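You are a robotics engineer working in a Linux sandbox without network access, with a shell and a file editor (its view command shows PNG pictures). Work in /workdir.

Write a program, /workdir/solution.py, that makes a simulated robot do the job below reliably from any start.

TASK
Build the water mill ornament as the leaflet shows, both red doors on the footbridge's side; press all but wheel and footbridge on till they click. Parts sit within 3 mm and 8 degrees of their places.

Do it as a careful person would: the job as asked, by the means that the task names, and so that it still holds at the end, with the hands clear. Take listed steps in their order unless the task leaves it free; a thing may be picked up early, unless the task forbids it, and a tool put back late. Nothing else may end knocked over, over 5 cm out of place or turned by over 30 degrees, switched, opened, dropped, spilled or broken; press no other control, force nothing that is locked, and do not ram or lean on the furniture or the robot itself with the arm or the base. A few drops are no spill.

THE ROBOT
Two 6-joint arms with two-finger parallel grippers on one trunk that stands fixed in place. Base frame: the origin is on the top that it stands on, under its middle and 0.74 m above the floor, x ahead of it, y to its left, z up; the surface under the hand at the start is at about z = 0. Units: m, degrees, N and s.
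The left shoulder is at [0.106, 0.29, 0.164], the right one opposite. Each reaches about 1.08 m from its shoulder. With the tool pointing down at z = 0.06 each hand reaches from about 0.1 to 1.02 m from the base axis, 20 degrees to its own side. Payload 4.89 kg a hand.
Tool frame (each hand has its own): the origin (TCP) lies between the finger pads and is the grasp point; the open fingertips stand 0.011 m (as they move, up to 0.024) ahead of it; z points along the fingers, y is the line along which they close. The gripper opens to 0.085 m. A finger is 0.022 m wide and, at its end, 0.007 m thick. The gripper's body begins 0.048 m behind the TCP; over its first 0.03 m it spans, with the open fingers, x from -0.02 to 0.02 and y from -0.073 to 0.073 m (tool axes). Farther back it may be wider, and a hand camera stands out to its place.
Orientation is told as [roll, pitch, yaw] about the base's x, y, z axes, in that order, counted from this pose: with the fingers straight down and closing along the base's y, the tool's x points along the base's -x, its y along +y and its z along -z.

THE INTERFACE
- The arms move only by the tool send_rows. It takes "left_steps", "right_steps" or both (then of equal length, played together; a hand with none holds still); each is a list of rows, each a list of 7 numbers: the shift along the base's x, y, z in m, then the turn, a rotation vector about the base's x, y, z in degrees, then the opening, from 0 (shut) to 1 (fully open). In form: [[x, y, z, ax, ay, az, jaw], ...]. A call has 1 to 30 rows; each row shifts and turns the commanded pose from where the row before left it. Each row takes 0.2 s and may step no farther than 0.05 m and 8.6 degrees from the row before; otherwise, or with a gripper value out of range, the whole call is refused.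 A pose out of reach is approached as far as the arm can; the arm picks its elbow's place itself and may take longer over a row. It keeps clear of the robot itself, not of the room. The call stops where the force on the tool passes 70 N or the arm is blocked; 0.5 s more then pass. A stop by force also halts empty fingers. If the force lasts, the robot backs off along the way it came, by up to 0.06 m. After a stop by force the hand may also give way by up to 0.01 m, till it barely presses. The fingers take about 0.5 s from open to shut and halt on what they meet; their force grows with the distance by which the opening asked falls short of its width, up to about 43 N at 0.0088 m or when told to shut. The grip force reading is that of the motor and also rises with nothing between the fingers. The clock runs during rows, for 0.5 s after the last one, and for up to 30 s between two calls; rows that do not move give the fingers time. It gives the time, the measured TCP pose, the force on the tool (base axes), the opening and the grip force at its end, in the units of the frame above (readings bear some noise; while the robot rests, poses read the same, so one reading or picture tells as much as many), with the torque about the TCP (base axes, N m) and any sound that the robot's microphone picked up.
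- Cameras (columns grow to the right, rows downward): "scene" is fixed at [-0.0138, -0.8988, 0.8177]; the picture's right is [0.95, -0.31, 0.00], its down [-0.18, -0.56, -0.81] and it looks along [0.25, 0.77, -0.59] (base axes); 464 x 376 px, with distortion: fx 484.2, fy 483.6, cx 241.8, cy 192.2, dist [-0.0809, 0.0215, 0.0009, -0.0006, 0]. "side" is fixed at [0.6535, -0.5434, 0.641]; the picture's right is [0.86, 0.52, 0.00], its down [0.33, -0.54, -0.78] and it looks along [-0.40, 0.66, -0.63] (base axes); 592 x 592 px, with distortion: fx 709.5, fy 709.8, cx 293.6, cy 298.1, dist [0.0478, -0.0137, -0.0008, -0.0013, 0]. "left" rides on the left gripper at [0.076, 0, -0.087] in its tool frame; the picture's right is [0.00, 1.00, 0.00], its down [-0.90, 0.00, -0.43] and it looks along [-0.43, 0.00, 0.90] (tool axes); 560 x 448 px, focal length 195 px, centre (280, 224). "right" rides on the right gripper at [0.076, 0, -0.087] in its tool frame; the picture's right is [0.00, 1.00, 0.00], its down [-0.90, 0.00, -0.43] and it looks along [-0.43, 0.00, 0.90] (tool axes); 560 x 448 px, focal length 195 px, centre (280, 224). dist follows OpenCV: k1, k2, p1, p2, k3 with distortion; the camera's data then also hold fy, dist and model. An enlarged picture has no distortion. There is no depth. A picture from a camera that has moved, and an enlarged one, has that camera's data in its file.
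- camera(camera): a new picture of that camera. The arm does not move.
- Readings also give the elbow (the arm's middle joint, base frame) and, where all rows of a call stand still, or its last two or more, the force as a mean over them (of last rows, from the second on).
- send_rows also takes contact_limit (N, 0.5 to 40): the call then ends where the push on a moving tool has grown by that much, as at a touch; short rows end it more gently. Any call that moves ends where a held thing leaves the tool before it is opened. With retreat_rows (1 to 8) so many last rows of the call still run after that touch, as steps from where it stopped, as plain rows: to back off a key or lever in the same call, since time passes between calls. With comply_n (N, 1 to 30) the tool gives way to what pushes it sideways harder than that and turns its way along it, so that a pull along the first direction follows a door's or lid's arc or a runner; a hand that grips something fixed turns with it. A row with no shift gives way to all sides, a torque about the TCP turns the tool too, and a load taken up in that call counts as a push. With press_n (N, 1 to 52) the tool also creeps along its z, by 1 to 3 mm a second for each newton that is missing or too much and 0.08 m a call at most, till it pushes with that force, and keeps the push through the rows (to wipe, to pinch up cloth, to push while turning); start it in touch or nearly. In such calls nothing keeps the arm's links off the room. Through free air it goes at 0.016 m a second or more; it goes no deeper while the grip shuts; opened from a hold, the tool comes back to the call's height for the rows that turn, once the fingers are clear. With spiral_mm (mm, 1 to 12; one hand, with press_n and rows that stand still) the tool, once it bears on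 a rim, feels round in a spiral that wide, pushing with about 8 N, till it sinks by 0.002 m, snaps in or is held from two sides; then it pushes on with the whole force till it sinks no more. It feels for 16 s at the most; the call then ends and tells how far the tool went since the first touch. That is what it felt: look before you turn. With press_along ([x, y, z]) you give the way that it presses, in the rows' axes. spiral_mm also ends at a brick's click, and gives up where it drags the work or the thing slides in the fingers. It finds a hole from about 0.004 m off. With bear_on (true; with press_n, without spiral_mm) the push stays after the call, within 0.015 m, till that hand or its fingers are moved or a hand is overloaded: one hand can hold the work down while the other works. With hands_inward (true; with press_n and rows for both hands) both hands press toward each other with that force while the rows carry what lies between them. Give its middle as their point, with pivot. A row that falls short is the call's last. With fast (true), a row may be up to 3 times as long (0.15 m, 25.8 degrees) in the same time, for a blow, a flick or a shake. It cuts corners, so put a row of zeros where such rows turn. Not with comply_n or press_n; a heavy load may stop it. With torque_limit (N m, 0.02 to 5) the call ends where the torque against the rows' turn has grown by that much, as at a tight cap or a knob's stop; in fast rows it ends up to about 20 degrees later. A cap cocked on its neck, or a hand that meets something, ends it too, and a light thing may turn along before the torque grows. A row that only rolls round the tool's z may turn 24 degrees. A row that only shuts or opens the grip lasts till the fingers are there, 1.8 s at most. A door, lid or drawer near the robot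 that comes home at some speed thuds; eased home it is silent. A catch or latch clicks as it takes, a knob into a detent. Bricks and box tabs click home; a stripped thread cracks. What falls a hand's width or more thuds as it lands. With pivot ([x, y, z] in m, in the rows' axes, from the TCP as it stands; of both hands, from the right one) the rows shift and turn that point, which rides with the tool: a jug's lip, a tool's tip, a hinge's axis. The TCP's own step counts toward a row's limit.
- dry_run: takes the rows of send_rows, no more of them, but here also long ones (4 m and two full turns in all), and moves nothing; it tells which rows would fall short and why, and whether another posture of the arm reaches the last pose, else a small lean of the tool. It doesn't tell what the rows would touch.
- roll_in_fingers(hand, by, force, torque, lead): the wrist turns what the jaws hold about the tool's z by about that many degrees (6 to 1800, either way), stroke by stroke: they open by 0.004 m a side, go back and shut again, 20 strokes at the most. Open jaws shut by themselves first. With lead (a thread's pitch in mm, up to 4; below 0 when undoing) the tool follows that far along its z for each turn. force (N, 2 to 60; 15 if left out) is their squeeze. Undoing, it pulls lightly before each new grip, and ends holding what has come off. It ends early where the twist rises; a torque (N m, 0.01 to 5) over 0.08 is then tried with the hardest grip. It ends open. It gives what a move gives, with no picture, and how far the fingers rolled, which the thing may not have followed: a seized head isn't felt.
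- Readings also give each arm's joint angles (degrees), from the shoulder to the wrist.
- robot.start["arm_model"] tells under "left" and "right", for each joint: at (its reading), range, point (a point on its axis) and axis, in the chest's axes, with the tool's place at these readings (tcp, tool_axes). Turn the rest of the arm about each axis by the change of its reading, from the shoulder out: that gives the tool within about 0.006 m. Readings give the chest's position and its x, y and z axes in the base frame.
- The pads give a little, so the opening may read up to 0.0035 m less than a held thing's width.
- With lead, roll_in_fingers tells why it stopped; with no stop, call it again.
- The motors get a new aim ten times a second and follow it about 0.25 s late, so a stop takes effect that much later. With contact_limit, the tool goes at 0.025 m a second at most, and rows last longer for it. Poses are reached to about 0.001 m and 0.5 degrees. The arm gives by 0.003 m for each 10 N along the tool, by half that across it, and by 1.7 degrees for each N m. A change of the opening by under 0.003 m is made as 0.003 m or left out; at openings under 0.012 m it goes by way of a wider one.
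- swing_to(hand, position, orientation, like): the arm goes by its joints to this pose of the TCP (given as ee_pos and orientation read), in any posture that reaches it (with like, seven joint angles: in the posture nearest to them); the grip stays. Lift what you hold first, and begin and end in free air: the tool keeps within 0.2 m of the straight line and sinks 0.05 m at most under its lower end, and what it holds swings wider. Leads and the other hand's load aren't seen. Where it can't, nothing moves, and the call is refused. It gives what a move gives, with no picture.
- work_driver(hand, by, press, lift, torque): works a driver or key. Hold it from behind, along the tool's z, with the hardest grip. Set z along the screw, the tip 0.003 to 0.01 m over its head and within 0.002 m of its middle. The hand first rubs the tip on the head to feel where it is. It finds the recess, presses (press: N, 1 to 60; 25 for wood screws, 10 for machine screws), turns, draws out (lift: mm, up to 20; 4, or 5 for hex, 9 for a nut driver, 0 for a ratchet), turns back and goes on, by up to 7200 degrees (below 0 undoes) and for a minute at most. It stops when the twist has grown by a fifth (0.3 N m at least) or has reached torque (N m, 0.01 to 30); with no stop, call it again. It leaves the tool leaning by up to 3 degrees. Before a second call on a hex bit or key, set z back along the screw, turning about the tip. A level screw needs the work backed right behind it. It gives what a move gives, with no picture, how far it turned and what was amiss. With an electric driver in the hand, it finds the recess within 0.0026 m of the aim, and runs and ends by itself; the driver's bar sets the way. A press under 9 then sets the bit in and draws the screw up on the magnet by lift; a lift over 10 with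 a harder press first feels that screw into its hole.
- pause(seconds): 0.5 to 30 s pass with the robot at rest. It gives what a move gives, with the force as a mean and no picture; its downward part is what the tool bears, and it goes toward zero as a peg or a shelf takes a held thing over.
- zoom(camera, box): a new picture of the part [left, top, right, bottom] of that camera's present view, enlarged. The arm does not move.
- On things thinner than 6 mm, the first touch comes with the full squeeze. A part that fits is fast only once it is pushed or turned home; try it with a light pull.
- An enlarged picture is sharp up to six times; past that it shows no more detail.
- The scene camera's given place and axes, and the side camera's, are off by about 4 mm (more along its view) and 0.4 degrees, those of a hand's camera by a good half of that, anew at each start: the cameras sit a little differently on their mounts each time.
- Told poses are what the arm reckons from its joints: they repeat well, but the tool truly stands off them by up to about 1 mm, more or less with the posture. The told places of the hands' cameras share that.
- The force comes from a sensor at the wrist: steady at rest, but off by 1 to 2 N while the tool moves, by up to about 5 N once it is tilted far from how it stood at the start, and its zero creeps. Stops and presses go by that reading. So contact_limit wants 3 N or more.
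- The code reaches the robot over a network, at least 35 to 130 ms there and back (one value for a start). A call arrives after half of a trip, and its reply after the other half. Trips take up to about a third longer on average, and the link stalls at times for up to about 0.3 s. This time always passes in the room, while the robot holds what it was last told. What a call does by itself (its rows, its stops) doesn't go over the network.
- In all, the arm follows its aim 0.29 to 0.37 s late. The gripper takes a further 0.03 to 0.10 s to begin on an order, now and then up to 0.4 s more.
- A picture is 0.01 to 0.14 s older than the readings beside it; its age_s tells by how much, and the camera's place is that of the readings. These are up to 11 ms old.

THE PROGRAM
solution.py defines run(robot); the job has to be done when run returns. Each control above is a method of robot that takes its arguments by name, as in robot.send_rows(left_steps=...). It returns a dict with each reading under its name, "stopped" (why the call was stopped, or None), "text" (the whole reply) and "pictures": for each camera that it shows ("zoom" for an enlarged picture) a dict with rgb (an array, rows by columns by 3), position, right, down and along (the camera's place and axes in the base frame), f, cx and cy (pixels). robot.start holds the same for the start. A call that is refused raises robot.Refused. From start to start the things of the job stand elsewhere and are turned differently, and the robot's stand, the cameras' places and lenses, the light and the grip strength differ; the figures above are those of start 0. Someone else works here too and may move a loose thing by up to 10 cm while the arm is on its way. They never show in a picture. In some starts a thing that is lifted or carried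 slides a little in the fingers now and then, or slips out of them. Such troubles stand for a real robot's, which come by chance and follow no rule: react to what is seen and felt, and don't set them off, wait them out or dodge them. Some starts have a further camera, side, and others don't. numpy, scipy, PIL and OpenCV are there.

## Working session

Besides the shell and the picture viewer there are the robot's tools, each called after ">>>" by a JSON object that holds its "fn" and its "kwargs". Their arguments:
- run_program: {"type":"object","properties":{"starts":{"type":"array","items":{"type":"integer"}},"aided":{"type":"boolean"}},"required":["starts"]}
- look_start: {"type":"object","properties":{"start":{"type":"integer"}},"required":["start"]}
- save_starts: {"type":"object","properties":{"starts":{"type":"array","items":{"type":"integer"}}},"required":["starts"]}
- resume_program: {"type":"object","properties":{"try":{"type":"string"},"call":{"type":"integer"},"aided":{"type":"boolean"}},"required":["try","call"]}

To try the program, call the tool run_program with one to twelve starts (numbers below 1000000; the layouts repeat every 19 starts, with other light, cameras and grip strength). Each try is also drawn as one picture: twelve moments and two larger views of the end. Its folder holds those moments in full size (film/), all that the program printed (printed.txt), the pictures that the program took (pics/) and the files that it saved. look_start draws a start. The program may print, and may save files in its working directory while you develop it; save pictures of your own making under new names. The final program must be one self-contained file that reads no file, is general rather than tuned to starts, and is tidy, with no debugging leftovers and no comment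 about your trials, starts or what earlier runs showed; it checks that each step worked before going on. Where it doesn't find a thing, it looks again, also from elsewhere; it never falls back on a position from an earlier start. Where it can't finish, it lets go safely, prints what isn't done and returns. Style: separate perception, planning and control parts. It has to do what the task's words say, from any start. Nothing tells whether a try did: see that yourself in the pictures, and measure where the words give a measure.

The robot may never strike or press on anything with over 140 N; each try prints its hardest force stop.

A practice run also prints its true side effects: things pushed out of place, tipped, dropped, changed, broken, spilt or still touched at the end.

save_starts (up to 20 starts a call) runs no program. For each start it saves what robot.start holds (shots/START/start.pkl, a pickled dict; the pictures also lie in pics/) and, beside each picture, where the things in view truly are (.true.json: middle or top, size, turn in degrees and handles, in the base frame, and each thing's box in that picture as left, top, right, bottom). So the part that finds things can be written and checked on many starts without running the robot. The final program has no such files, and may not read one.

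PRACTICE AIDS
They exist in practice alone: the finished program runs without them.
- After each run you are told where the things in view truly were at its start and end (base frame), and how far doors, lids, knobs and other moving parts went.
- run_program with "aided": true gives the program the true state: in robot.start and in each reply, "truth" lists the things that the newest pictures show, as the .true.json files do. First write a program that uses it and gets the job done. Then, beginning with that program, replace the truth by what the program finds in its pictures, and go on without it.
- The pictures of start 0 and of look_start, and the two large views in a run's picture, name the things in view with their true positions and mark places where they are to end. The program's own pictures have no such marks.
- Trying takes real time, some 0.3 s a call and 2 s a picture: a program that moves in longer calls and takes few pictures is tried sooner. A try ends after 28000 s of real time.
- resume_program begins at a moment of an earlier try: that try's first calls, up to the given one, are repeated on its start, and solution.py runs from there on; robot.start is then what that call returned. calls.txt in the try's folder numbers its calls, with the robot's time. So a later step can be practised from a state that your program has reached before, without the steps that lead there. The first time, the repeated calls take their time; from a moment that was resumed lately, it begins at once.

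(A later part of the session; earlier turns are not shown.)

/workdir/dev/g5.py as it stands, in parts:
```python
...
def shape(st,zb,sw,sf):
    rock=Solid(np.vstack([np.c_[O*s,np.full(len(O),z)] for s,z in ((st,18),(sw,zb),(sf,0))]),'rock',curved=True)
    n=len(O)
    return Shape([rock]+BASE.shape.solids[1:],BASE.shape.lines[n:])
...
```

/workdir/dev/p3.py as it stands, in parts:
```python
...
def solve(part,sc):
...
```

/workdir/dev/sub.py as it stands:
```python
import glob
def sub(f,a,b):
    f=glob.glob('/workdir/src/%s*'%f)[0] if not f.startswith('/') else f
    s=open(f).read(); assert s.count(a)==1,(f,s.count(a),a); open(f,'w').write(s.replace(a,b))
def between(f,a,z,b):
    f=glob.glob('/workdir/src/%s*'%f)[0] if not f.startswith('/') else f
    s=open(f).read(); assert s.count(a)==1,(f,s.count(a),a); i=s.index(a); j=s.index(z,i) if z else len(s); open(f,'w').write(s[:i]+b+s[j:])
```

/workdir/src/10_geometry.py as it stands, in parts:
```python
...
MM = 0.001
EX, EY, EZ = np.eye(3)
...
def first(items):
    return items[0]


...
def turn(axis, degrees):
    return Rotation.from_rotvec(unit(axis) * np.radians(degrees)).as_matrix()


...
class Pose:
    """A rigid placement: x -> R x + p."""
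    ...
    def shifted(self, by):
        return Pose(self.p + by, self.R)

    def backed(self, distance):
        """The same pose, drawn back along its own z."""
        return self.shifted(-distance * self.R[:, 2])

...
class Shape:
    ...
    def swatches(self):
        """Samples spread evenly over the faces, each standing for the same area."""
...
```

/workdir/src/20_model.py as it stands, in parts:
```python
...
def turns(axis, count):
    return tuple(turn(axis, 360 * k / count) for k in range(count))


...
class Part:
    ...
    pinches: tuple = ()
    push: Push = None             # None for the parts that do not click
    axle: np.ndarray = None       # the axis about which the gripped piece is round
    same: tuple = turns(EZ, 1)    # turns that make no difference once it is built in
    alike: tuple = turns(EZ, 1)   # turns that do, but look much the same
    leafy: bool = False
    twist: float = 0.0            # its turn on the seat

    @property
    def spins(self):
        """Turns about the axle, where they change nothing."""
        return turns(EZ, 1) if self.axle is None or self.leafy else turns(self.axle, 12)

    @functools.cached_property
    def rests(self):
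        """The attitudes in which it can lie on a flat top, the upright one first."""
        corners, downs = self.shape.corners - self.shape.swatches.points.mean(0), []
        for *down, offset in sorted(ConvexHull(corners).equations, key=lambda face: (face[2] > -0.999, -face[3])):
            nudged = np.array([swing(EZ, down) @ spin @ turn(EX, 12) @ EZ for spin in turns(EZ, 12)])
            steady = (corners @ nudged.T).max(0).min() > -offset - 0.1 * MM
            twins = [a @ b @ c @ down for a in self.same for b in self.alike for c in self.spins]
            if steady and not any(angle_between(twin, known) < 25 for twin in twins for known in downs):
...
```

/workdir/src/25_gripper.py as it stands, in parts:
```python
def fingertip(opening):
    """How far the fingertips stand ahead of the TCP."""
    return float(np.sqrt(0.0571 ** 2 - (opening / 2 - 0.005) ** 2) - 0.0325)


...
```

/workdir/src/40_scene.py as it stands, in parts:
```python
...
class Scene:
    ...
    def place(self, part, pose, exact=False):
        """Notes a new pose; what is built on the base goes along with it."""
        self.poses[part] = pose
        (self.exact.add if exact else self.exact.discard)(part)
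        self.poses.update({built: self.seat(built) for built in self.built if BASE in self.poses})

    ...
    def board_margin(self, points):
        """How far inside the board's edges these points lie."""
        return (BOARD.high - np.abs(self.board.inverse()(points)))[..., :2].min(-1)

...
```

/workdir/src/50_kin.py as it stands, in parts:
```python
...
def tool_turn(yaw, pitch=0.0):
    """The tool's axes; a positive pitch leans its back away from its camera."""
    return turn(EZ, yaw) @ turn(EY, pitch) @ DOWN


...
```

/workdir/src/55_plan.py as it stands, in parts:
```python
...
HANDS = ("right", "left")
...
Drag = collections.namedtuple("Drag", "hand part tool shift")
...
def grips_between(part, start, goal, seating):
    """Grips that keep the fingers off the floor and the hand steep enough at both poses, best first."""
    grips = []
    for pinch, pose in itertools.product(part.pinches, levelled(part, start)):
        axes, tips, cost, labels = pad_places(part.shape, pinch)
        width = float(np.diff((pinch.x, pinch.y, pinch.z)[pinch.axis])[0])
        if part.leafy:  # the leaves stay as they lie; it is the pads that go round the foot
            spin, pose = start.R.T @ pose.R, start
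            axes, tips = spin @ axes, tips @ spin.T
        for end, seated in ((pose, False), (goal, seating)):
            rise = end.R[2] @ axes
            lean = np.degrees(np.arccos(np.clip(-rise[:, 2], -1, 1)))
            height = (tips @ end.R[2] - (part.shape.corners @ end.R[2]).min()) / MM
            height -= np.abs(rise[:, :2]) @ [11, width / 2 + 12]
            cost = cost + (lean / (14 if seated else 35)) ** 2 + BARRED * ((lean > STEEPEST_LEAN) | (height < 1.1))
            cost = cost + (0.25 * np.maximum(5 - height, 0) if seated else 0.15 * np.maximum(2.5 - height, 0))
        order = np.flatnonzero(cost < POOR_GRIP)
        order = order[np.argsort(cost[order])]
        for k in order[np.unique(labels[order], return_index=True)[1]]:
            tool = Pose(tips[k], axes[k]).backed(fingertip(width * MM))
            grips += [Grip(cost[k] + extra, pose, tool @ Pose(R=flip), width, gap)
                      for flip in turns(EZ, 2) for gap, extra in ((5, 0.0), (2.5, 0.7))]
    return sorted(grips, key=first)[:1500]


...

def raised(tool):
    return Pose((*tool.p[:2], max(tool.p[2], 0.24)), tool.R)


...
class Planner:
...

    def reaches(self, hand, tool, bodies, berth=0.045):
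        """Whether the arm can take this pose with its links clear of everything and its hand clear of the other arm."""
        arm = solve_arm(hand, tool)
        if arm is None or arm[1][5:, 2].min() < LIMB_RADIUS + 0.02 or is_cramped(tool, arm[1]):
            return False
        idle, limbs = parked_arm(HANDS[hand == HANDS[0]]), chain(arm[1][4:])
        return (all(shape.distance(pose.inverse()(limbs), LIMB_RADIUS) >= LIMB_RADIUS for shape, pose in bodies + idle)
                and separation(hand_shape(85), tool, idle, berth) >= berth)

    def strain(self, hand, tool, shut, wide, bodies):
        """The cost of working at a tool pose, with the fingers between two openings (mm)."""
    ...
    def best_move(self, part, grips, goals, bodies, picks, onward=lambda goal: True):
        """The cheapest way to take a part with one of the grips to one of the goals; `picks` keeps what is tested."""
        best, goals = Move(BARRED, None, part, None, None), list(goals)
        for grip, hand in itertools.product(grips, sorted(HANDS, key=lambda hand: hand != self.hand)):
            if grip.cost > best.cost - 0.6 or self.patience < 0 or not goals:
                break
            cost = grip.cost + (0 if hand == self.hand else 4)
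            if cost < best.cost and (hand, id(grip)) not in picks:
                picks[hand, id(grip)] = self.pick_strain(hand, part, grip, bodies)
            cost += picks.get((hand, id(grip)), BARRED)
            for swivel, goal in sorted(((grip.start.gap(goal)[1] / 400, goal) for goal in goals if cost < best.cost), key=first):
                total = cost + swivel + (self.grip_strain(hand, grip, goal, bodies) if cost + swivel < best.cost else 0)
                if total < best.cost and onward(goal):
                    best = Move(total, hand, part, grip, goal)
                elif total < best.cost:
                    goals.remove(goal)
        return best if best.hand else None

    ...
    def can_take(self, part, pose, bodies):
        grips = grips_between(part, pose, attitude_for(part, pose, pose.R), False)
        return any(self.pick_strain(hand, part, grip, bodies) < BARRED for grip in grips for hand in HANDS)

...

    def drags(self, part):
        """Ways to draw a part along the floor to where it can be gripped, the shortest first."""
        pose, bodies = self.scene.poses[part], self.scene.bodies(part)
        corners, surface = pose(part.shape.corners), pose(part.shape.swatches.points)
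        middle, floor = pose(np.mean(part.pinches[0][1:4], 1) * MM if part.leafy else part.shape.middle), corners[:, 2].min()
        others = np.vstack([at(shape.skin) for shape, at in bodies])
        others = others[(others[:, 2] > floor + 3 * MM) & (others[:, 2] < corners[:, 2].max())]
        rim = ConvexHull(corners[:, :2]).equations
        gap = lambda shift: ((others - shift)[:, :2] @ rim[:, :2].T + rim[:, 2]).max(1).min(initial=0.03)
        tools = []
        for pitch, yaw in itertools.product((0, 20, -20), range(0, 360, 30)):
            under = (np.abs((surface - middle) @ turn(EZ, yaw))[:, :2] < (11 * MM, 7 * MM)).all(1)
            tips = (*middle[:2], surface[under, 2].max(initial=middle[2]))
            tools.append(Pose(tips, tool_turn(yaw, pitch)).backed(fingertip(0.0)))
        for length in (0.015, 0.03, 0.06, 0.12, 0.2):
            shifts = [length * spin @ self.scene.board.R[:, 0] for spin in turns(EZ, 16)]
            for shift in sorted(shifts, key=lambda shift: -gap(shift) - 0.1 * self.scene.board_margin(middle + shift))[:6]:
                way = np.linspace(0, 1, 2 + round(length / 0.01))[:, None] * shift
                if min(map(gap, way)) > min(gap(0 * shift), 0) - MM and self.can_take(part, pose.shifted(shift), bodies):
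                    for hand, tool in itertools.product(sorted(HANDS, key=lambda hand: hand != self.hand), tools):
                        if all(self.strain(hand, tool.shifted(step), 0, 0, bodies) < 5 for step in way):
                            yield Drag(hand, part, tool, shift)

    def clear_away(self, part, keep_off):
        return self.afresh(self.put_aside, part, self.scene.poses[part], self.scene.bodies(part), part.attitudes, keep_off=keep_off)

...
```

View /workdir/runs/025_start12/film.png

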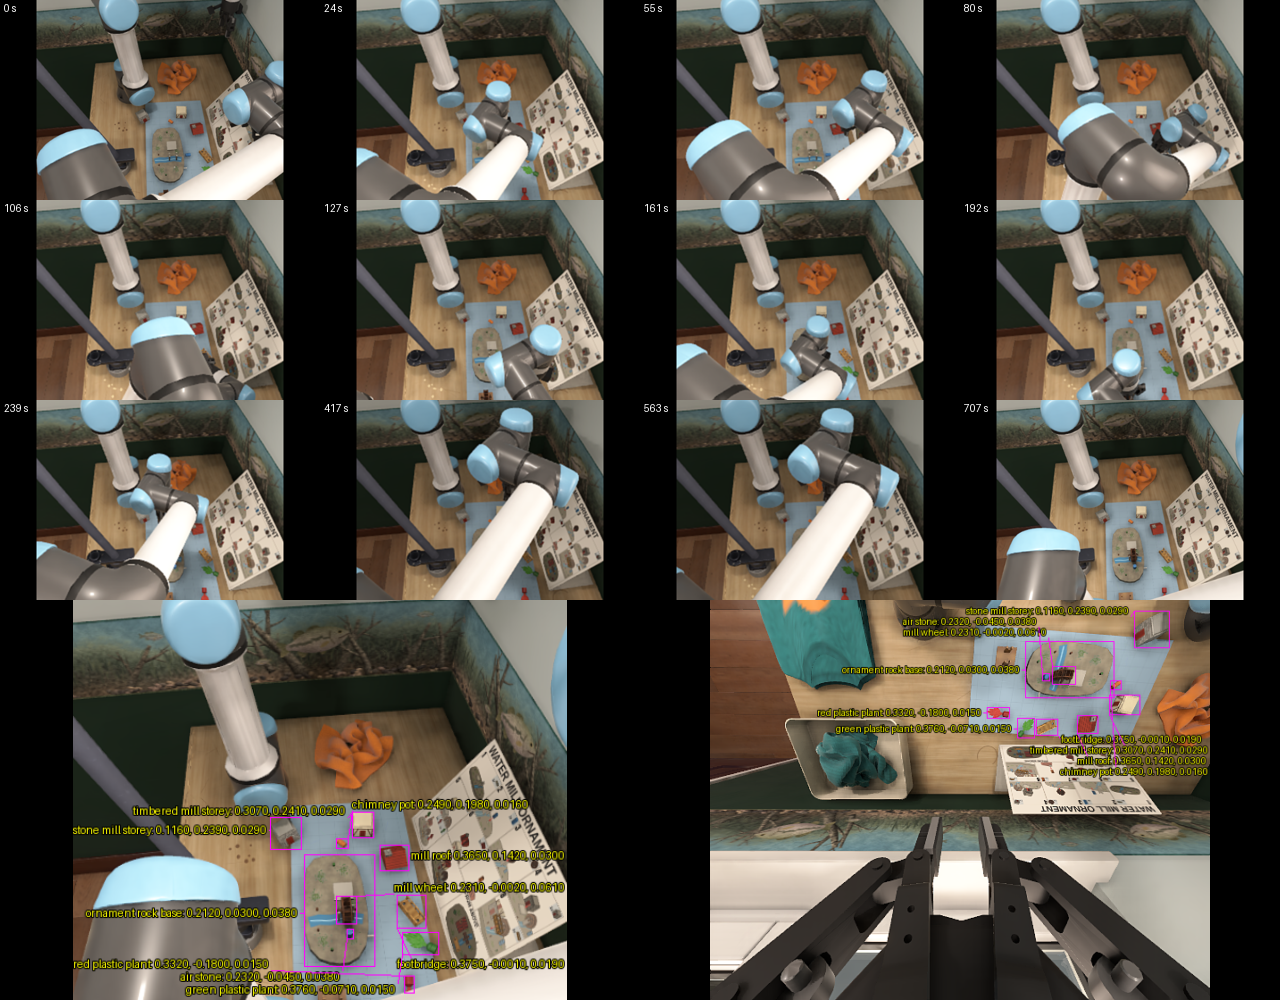

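```bash
cd /workdir/dev; export OMP_NUM_THREADS=1; python3 - <<'E'
from sub import *
sub('55','''    return sorted(grips, key=first)[:1500]
''','''    grips.sort(key=first)
    return grips[:1200] + grips[1200::5]
''')
sub('55','at both poses, best first."""','at both poses, best first, the worse thinned out."""')
between('55','    def drags(self','    def clear_away','''    def drags(self, part):
        """Ways to draw a part along the floor to where it can be gripped, the shortest first."""
        pose, bodies = self.scene.poses[part], self.scene.bodies(part)
        corners, middle = pose(part.shape.corners), pose(part.shape.middle)
        others = np.vstack([at(shape.skin) for shape, at in bodies])
        others = others[(others[:, 2] > corners[:, 2].min() + 3 * MM) & (others[:, 2] < corners[:, 2].max())]
        rim = ConvexHull(corners[:, :2]).equations
        gap = lambda shift: ((others - shift)[:, :2] @ rim[:, :2].T + rim[:, 2]).max(1).min(initial=0.03)
        touches = [(hand, tool) for hand in self.hands_by_turn for tool in fingertip_poses(part, pose)
                   if self.strain(hand, tool, 0, 0, bodies) < 5]
        for length in (0.015, 0.03, 0.06, 0.12, 0.2):
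            shifts = [length * spin @ self.scene.board.R[:, 0] for spin in turns(EZ, 16)]
            for shift in sorted(shifts, key=lambda shift: -gap(shift) - 0.1 * self.scene.board_margin(middle + shift))[:6]:
                way = np.linspace(0, 1, 2 + round(length / 0.01))[:, None] * shift
                free = (Drag(hand, part, tool, shift) for hand, tool in touches
                        if all(self.strain(hand, tool.shifted(step), 0, 0, bodies) < 5 for step in way[1:]))
                drag = min(map(gap, way)) > min(gap(0 * shift), 0) - MM and next(free, None)
                if drag and self.can_take(part, pose.shifted(shift), bodies):
                    yield drag

''')
sub('55','def raised(tool)','''def fingertip_poses(part, pose):
    """Tool poses in which the shut fingertips rest on top of a lying part."""
    surface = pose(part.shape.swatches.points)
    spots = [np.mean(part.pinches[0][1:4], 1) * MM, part.shape.middle] if part.leafy else [part.shape.middle]
    for spot, pitch, yaw in itertools.product(pose(spots), (0, 20, -20, 35, -35), range(0, 360, 30)):
        under = (np.abs((surface - spot) @ turn(EZ, yaw))[:, :2] < (11 * MM, 7 * MM)).all(1)
        top = surface[under, 2].max(initial=spot[2]) + 5 * MM * abs(np.sin(np.radians(pitch)))
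        yield Pose((*spot[:2], top), tool_turn(yaw, pitch)).backed(fingertip(0.0))


def raised(tool)''')
sub('55','itertools.product(grips, sorted(HANDS, key=lambda hand: hand != self.hand))','itertools.product(grips, self.hands_by_turn)')
sub('55','    def reaches(self','''    @property
    def hands_by_turn(self):
        """The working hand, then the idle one."""
        return HANDS if self.hand == HANDS[0] else HANDS[::-1]

    def reaches(self''')
E
cat > q13.py <<'E'
from p3 import *
n,(part,vs,sc),r,t=rec('025_start12',20); sc.place(part,r[0]); t0=time.time(); print(solve(part,sc),time.time()-t0)
E
timeout 500 python3 q13.py & timeout 500 python3 p3.py '[74,5,76,151,158,40,55,115]'; wait
```

```text
ok  74 L22 red pla tilt82 z27 m118 DRAG red 15 rred(11.0 60/23) 22s
ok  5 L28 green p tilt0 z27 m69 DRAG gre 15 rgre(5.8 7/7) 15s
ok  76 L27 green p tilt0 z9 m74 DRAG gre 15 lgre(9.6 7/7) 14s
ok  151 L29 chimney tilt0 z9 m126 rchi(3.8 15/15) 20s
(True, ['lsto(10.2 48/52)', 'lsto(4.8 7/7)']) 82.80432319641113
ok  158 L25 red pla tilt82 z9 m33 DRAG red 15 rred(3.0 0/0) rred(5.9 22/60) rred(3.9 15/15) 21s
ok  40 L27 green p tilt0 z27 m125 DRAG gre 15 rgre(6.1 38/38) rgre(5.5 7/7) 26s
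ok  55 L34 red pla tilt98 z9 m41 DRAG red 15 rred(1.3 0/0) lred(12.4 38/60) lred(4.2 15/15) 14s
ok  115 L28 green p tilt0 z27 m88 DRAG gre 15 rgre(4.9 38/38) rgre(4.0 15/15) 18s
```

```bash
cd /workdir; ls; ls src dev old; wc -l src/*; cat dev/mk.sh; cat dev/log.py
```

```text
dev
old
pics
runs
shots
solution.py
src
start0
view
dev:
a.out
anyhow.py
b.out
ba.npz
ba.py
ba2.py
bz.py
c1.py
c2.py
cams_cam.npz
cams_tcp.npz
dc.py
dims.py
drops.py
dv.py
e.py
e1.py
e2.py
e3.py
e4.py
e5.py
e6.py
f1.py
f2.py
f3.py
g.py
g1.py
g10.py
g11.py
g12.py
g2.py
g3.py
g4.py
g5.py
g6.py
g7.py
g8.py
g9.py
h1.py
h2.py
h3.py
h4.py
h5.py
hues.pkl
hues.py
hues2.py
k1.py
kin.py
lib0.py
lib1.py
log.py
m1.py
m2.py
m3.py
m4.py
m5.py
m6.py
maps.py
mk.sh
off.py
outline.pkl
p1.out
p1.py
p2.py
p3.py
pp.py
q1.py
q10.py
q11.py
q12.pkl
q12.py
q13.py
q2.py
q3.py
q4.py
q5.py
q6.py
q7.py
q8.py
q9.py
sc.py
sc2.py
scenes.pkl
scenes2.pkl
sh.py
show.py
sub.py
t1.py
t2.py
t3.py
tile.py
tr.py
tri.py
truth.py
x.py
x1.py
x2.py

old:
src_018
src_024
src_pre022
src_v0

src:
00_head.py
10_geometry.py
20_model.py
25_gripper.py
30_fit.py
35_anyhow.py
40_scene.py
50_kin.py
55_plan.py
70_control.py
75_eyes.py
80_hands.py
85_job.py
    20 src/00_head.py
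   212 src/10_geometry.py
   210 src/20_model.py
    34 src/25_gripper.py
   274 src/30_fit.py
    71 src/35_anyhow.py
   380 src/40_scene.py
    74 src/50_kin.py
   425 src/55_plan.py
   160 src/70_control.py
   127 src/75_eyes.py
   177 src/80_hands.py
   105 src/85_job.py
  2269 total
#!/bin/bash
cd /workdir; python3 - "$@" <<'P'
import glob,sys
parts=[open(f).read().rstrip('\n') for f in sorted(glob.glob('src/[0-9]*.py'))+sys.argv[1:]]
open('solution.py','w').write(parts[0]+'\n\n'+'\n\n\n'.join(parts[1:])+'\n')
P
python3 -c "import solution"
import pickle, time, traceback
np.set_printoptions(suppress=True,linewidth=200,precision=2)
_LOG=open('log.txt','w'); _RIG=[None]; _N=[0]; _CALLS=[0]
_TN={'base':'ornament rock base','stone storey':'stone mill storey','timbered storey':'timbered mill storey','roof':'mill roof','wheel':'mill wheel','air stone':'air stone','green plant':'green plastic plant','red plant':'red plastic plant','wheel rest':'wooden wheel rest'}
def _log(*a):
    print('%d/%.0f'%(_CALLS[0],_RIG[0].readings['t']) if _RIG[0] else '',*a,file=_LOG,flush=True)
def _ps(P): return 'None' if P is None else '[%s|%s]'%(' '.join('%.1f'%x for x in P.p*1000),' '.join('%.1f'%x for x in Rotation.from_matrix(P.R).as_euler('xyz',degrees=True)))
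def _d(A,B):
    if A is None or B is None: return 'None'
    return 'd[%s|%s]'%(' '.join('%.1f'%x for x in (B.p-A.p)*1000),' '.join('%.1f'%x for x in Rotation.from_matrix(B.R@A.R.T).as_rotvec(degrees=True)))
def _truth(part,P):
    t=[x for x in _RIG[0].readings.get('truth',[]) if x['name']==_TN.get(part.name,part.name)]
    if not t: return ''
    if P is None: return 'T%s'%t[0]['centre']
    return 'T-err%s tilt%s yaw%s'%(np.round((P(part.shape.middle)-t[0]['centre'])*1000,1),t[0]['tilt'],t[0]['yaw'])
def _shape_name(s):
    for p in [BASE,WHEEL_REST]+STEPS:
        if p.shape is s: return p.name
    for k in range(87):
        if k in _OPEN and gripper_shape(k) is s: return k
_OPEN=set()
def _pack(x):
    if isinstance(x,View): return ('View',dict(jpg=cv2.imencode('.jpg',x.rgb[:,:,::-1],[cv2.IMWRITE_JPEG_QUALITY,97,cv2.IMWRITE_JPEG_SAMPLING_FACTOR,cv2.IMWRITE_JPEG_SAMPLING_FACTOR_444])[1],f=x.f,cx=x.centre[0]+.5,cy=x.centre[1]+.5,tool=_pack(x.tool),mount=_pack(x.tool.inverse()@x.camera),tint=x.tint,screens=[(_shape_name(s),_pack(P)) for s,P in x.screens]))
    if isinstance(x,Pose): return ('Pose',(x.p,x.R))
    if isinstance(x,Grip): return ('Grip',(x.cost,_pack(x.start),_pack(x.tool),x.width,x.gap))
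    if isinstance(x,Part): return ('Part',x.name)
    if isinstance(x,Scene): return ('Scene',dict(board=_pack(x.board),leaflet=_pack(x.leaflet),clutter=[s.corners for s,_ in x.clutter],poses={p.name:_pack(P) for p,P in x.poses.items()},built=[p.name for p in x.built],clicked=[p.name for p in x.clicked]))
    if isinstance(x,(list,tuple)): return ('list',[_pack(y) for y in x])
    return ('raw',x)
def _record(name,tell):
    f=globals()[name]
    def g(*a):
        _N[0]+=1; n=_N[0]; args=_pack(a); t0=time.process_time(); before=[copy.copy(x.poses) for x in a if isinstance(x,Scene)]; r=None
        try:
            r=f(*a); _log('#%d'%n,name,tell(r,*a,*before),'%.1fs'%(time.process_time()-t0)); return r
        finally: pickle.dump(dict(name=name,args=args,result=_pack(r),truth=_RIG[0].readings.get('truth')),open('r%03d_%s.pkl'%(n,name),'wb'))
    globals()[name]=g
def _tell_revise(r,sc,v,parts,before):
    return ' '.join('%s:%s%s %s'%(p.name,'moved ' if p in before else '',_ps(sc.poses.get(p)),_truth(p,sc.poses.get(p))) for p in parts if (p not in sc.poses or p not in before or (before[p] is not sc.poses[p] and p not in sc.built)))
def _q(part,P,views): return '' if P is None else 'sh%.2f ag%.2f'%(refine_pose(part.shape,P,views,freedom(.05,.05),(0.15,))[1],agreement(part.shape,P,views))
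_record('revise',_tell_revise)
_record('mount_from_base',lambda r,sc,vs,m,b:'%s %s %s'%(_d(m,r[0]),_ps(r[1]),r[2]))
_record('identify',lambda r,p,vs,sc,b:'%s n%d %s sure=%s %s %s %s'%(p.name,len(vs),_ps(r[0]),r[1],_d(b[p],r[0]),_q(p,r[0],vs),_truth(p,r[0])))
_record('pinpoint',lambda r,p,P,v:'%s %s %s %s'%(p.name,_d(P,r),_q(p,r,[v]),_truth(p,r)))
_record('place_in_hand',lambda r,p,g,H,v:'%s %s %s %s'%(p.name,_d(v.tool@H,v.tool@r),_q(p,v.tool@r,[v]),_truth(p,v.tool@r)))
def _wrap(cls,name,before=None,after=None):
    f=getattr(cls,name)
    def g(self,*a,**k):
        if before: before(self,*a,**k)
        t0=time.process_time(); r=f(self,*a,**k); self._dt=time.process_time()-t0
        if after: after(self,r,*a,**k)
        return r
    setattr(cls,name,g)
def _called(self,r,control,**k):
    _RIG[0]=self; _CALLS[0]+=1
    for h in HANDS: _OPEN.add(round(self.readings[h+'_opening']/MM))
    extra=[l for l in r['text'].split('\n') if l.startswith(('heard','the right tool','the left tool')) or 'short' in l or (l.startswith('stopped') and 'as much as was asked' not in l)]
    if extra: _log('   !',extra)
_wrap(Rig,'call',after=_called)
_F=lambda a:np.array(a.rig.readings[a.hand+'_contact_force'])
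_wrap(Arm,'feel_to',after=lambda s,r,goal,**k:(r or np.linalg.norm(s.pose.p-goal.p)>0.0007 or k) and _log('   feel',r,'off',(s.pose.p-goal.p)*1000,'F',_F(s),k.get('step','')))
_wrap(Arm,'trim',after=lambda s,r,goal:_log('   trim',_d(goal,s.pose)))
_wrap(Arm,'press',before=lambda s,*a,**k:(setattr(s,'_p0',s.pose),setattr(s,'_c0',_CALLS[0])),after=lambda s,r,f,e,**k:s._c0!=_CALLS[0] and _log('   press',f,k or '','n%d'%(_CALLS[0]-s._c0-1),_d(s._p0,s.pose),'F',_F(s)))
_wrap(Arm,'set_opening',after=lambda s,r,o:o==0 and _log('   shut',s.rig.readings[s.hand+'_opening'],s.rig.readings[s.hand+'_finger_force'],'F',_F(s)))
_lean=lambda T:angle_between(T.R[:,2],-EZ)
_wrap(Hands,'carry_out',before=lambda s,m:_log('DRAG',m.part.name,m.hand,_ps(m.tool),m.shift*1000) if isinstance(m,Drag) else _log('MOVE',m.part.name,m.hand,'cost %.1f lean %.0f/%.0f w%.0f gap%.1f'%(m.cost,_lean(m.grip.start@m.grip.tool),_lean(m.goal@m.grip.tool),m.grip.width,m.grip.gap),'tip',m.grip.tool.backed(-fingertip(m.grip.width*MM)).p*1000,'to',_ps(m.goal)))
_wrap(Hands,'press_home',before=lambda s,p:_log('PRESS',p.name,'misfit',np.multiply(s.scene.misfit(p),(1000,1))))
_wrap(Scene,'is_seated',after=lambda s,r,p:s.misfit(p)[0]<0.02 and _log('   seated',r,_d(s.seat(p),s.poses[p])))
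for _n in ('next_move','base_move','way_down'): _wrap(Planner,_n,after=lambda s,r,*a:s._dt>3 and _log('   plan %.1fs'%s._dt))
def _sb(self,*a):
    Exception.__init__(self,*a); _log('SETBACK',*a,'@',' < '.join(f.name for f in traceback.extract_stack()[-2:-7:-1]))
Setback.__init__=_sb
_run=run
def run(robot):
    try: _run(robot)
    finally: _log('END cpu %.0f'%time.process_time())
import threading, os, sys
def _watchdog():
    _log('WATCHDOG',' < '.join(f.name for f in traceback.extract_stack(sys._current_frames()[threading.main_thread().ident])[::-1][:10]))
    import ctypes; ctypes.pythonapi.PyThreadState_SetAsyncExc(ctypes.c_ulong(threading.main_thread().ident),ctypes.py_object(RuntimeError))
_logged_run=run
def run(robot):
    t=threading.Timer(4200,_watchdog); t.daemon=True; t.start()
    try: _logged_run(robot)
    finally: t.cancel()
```

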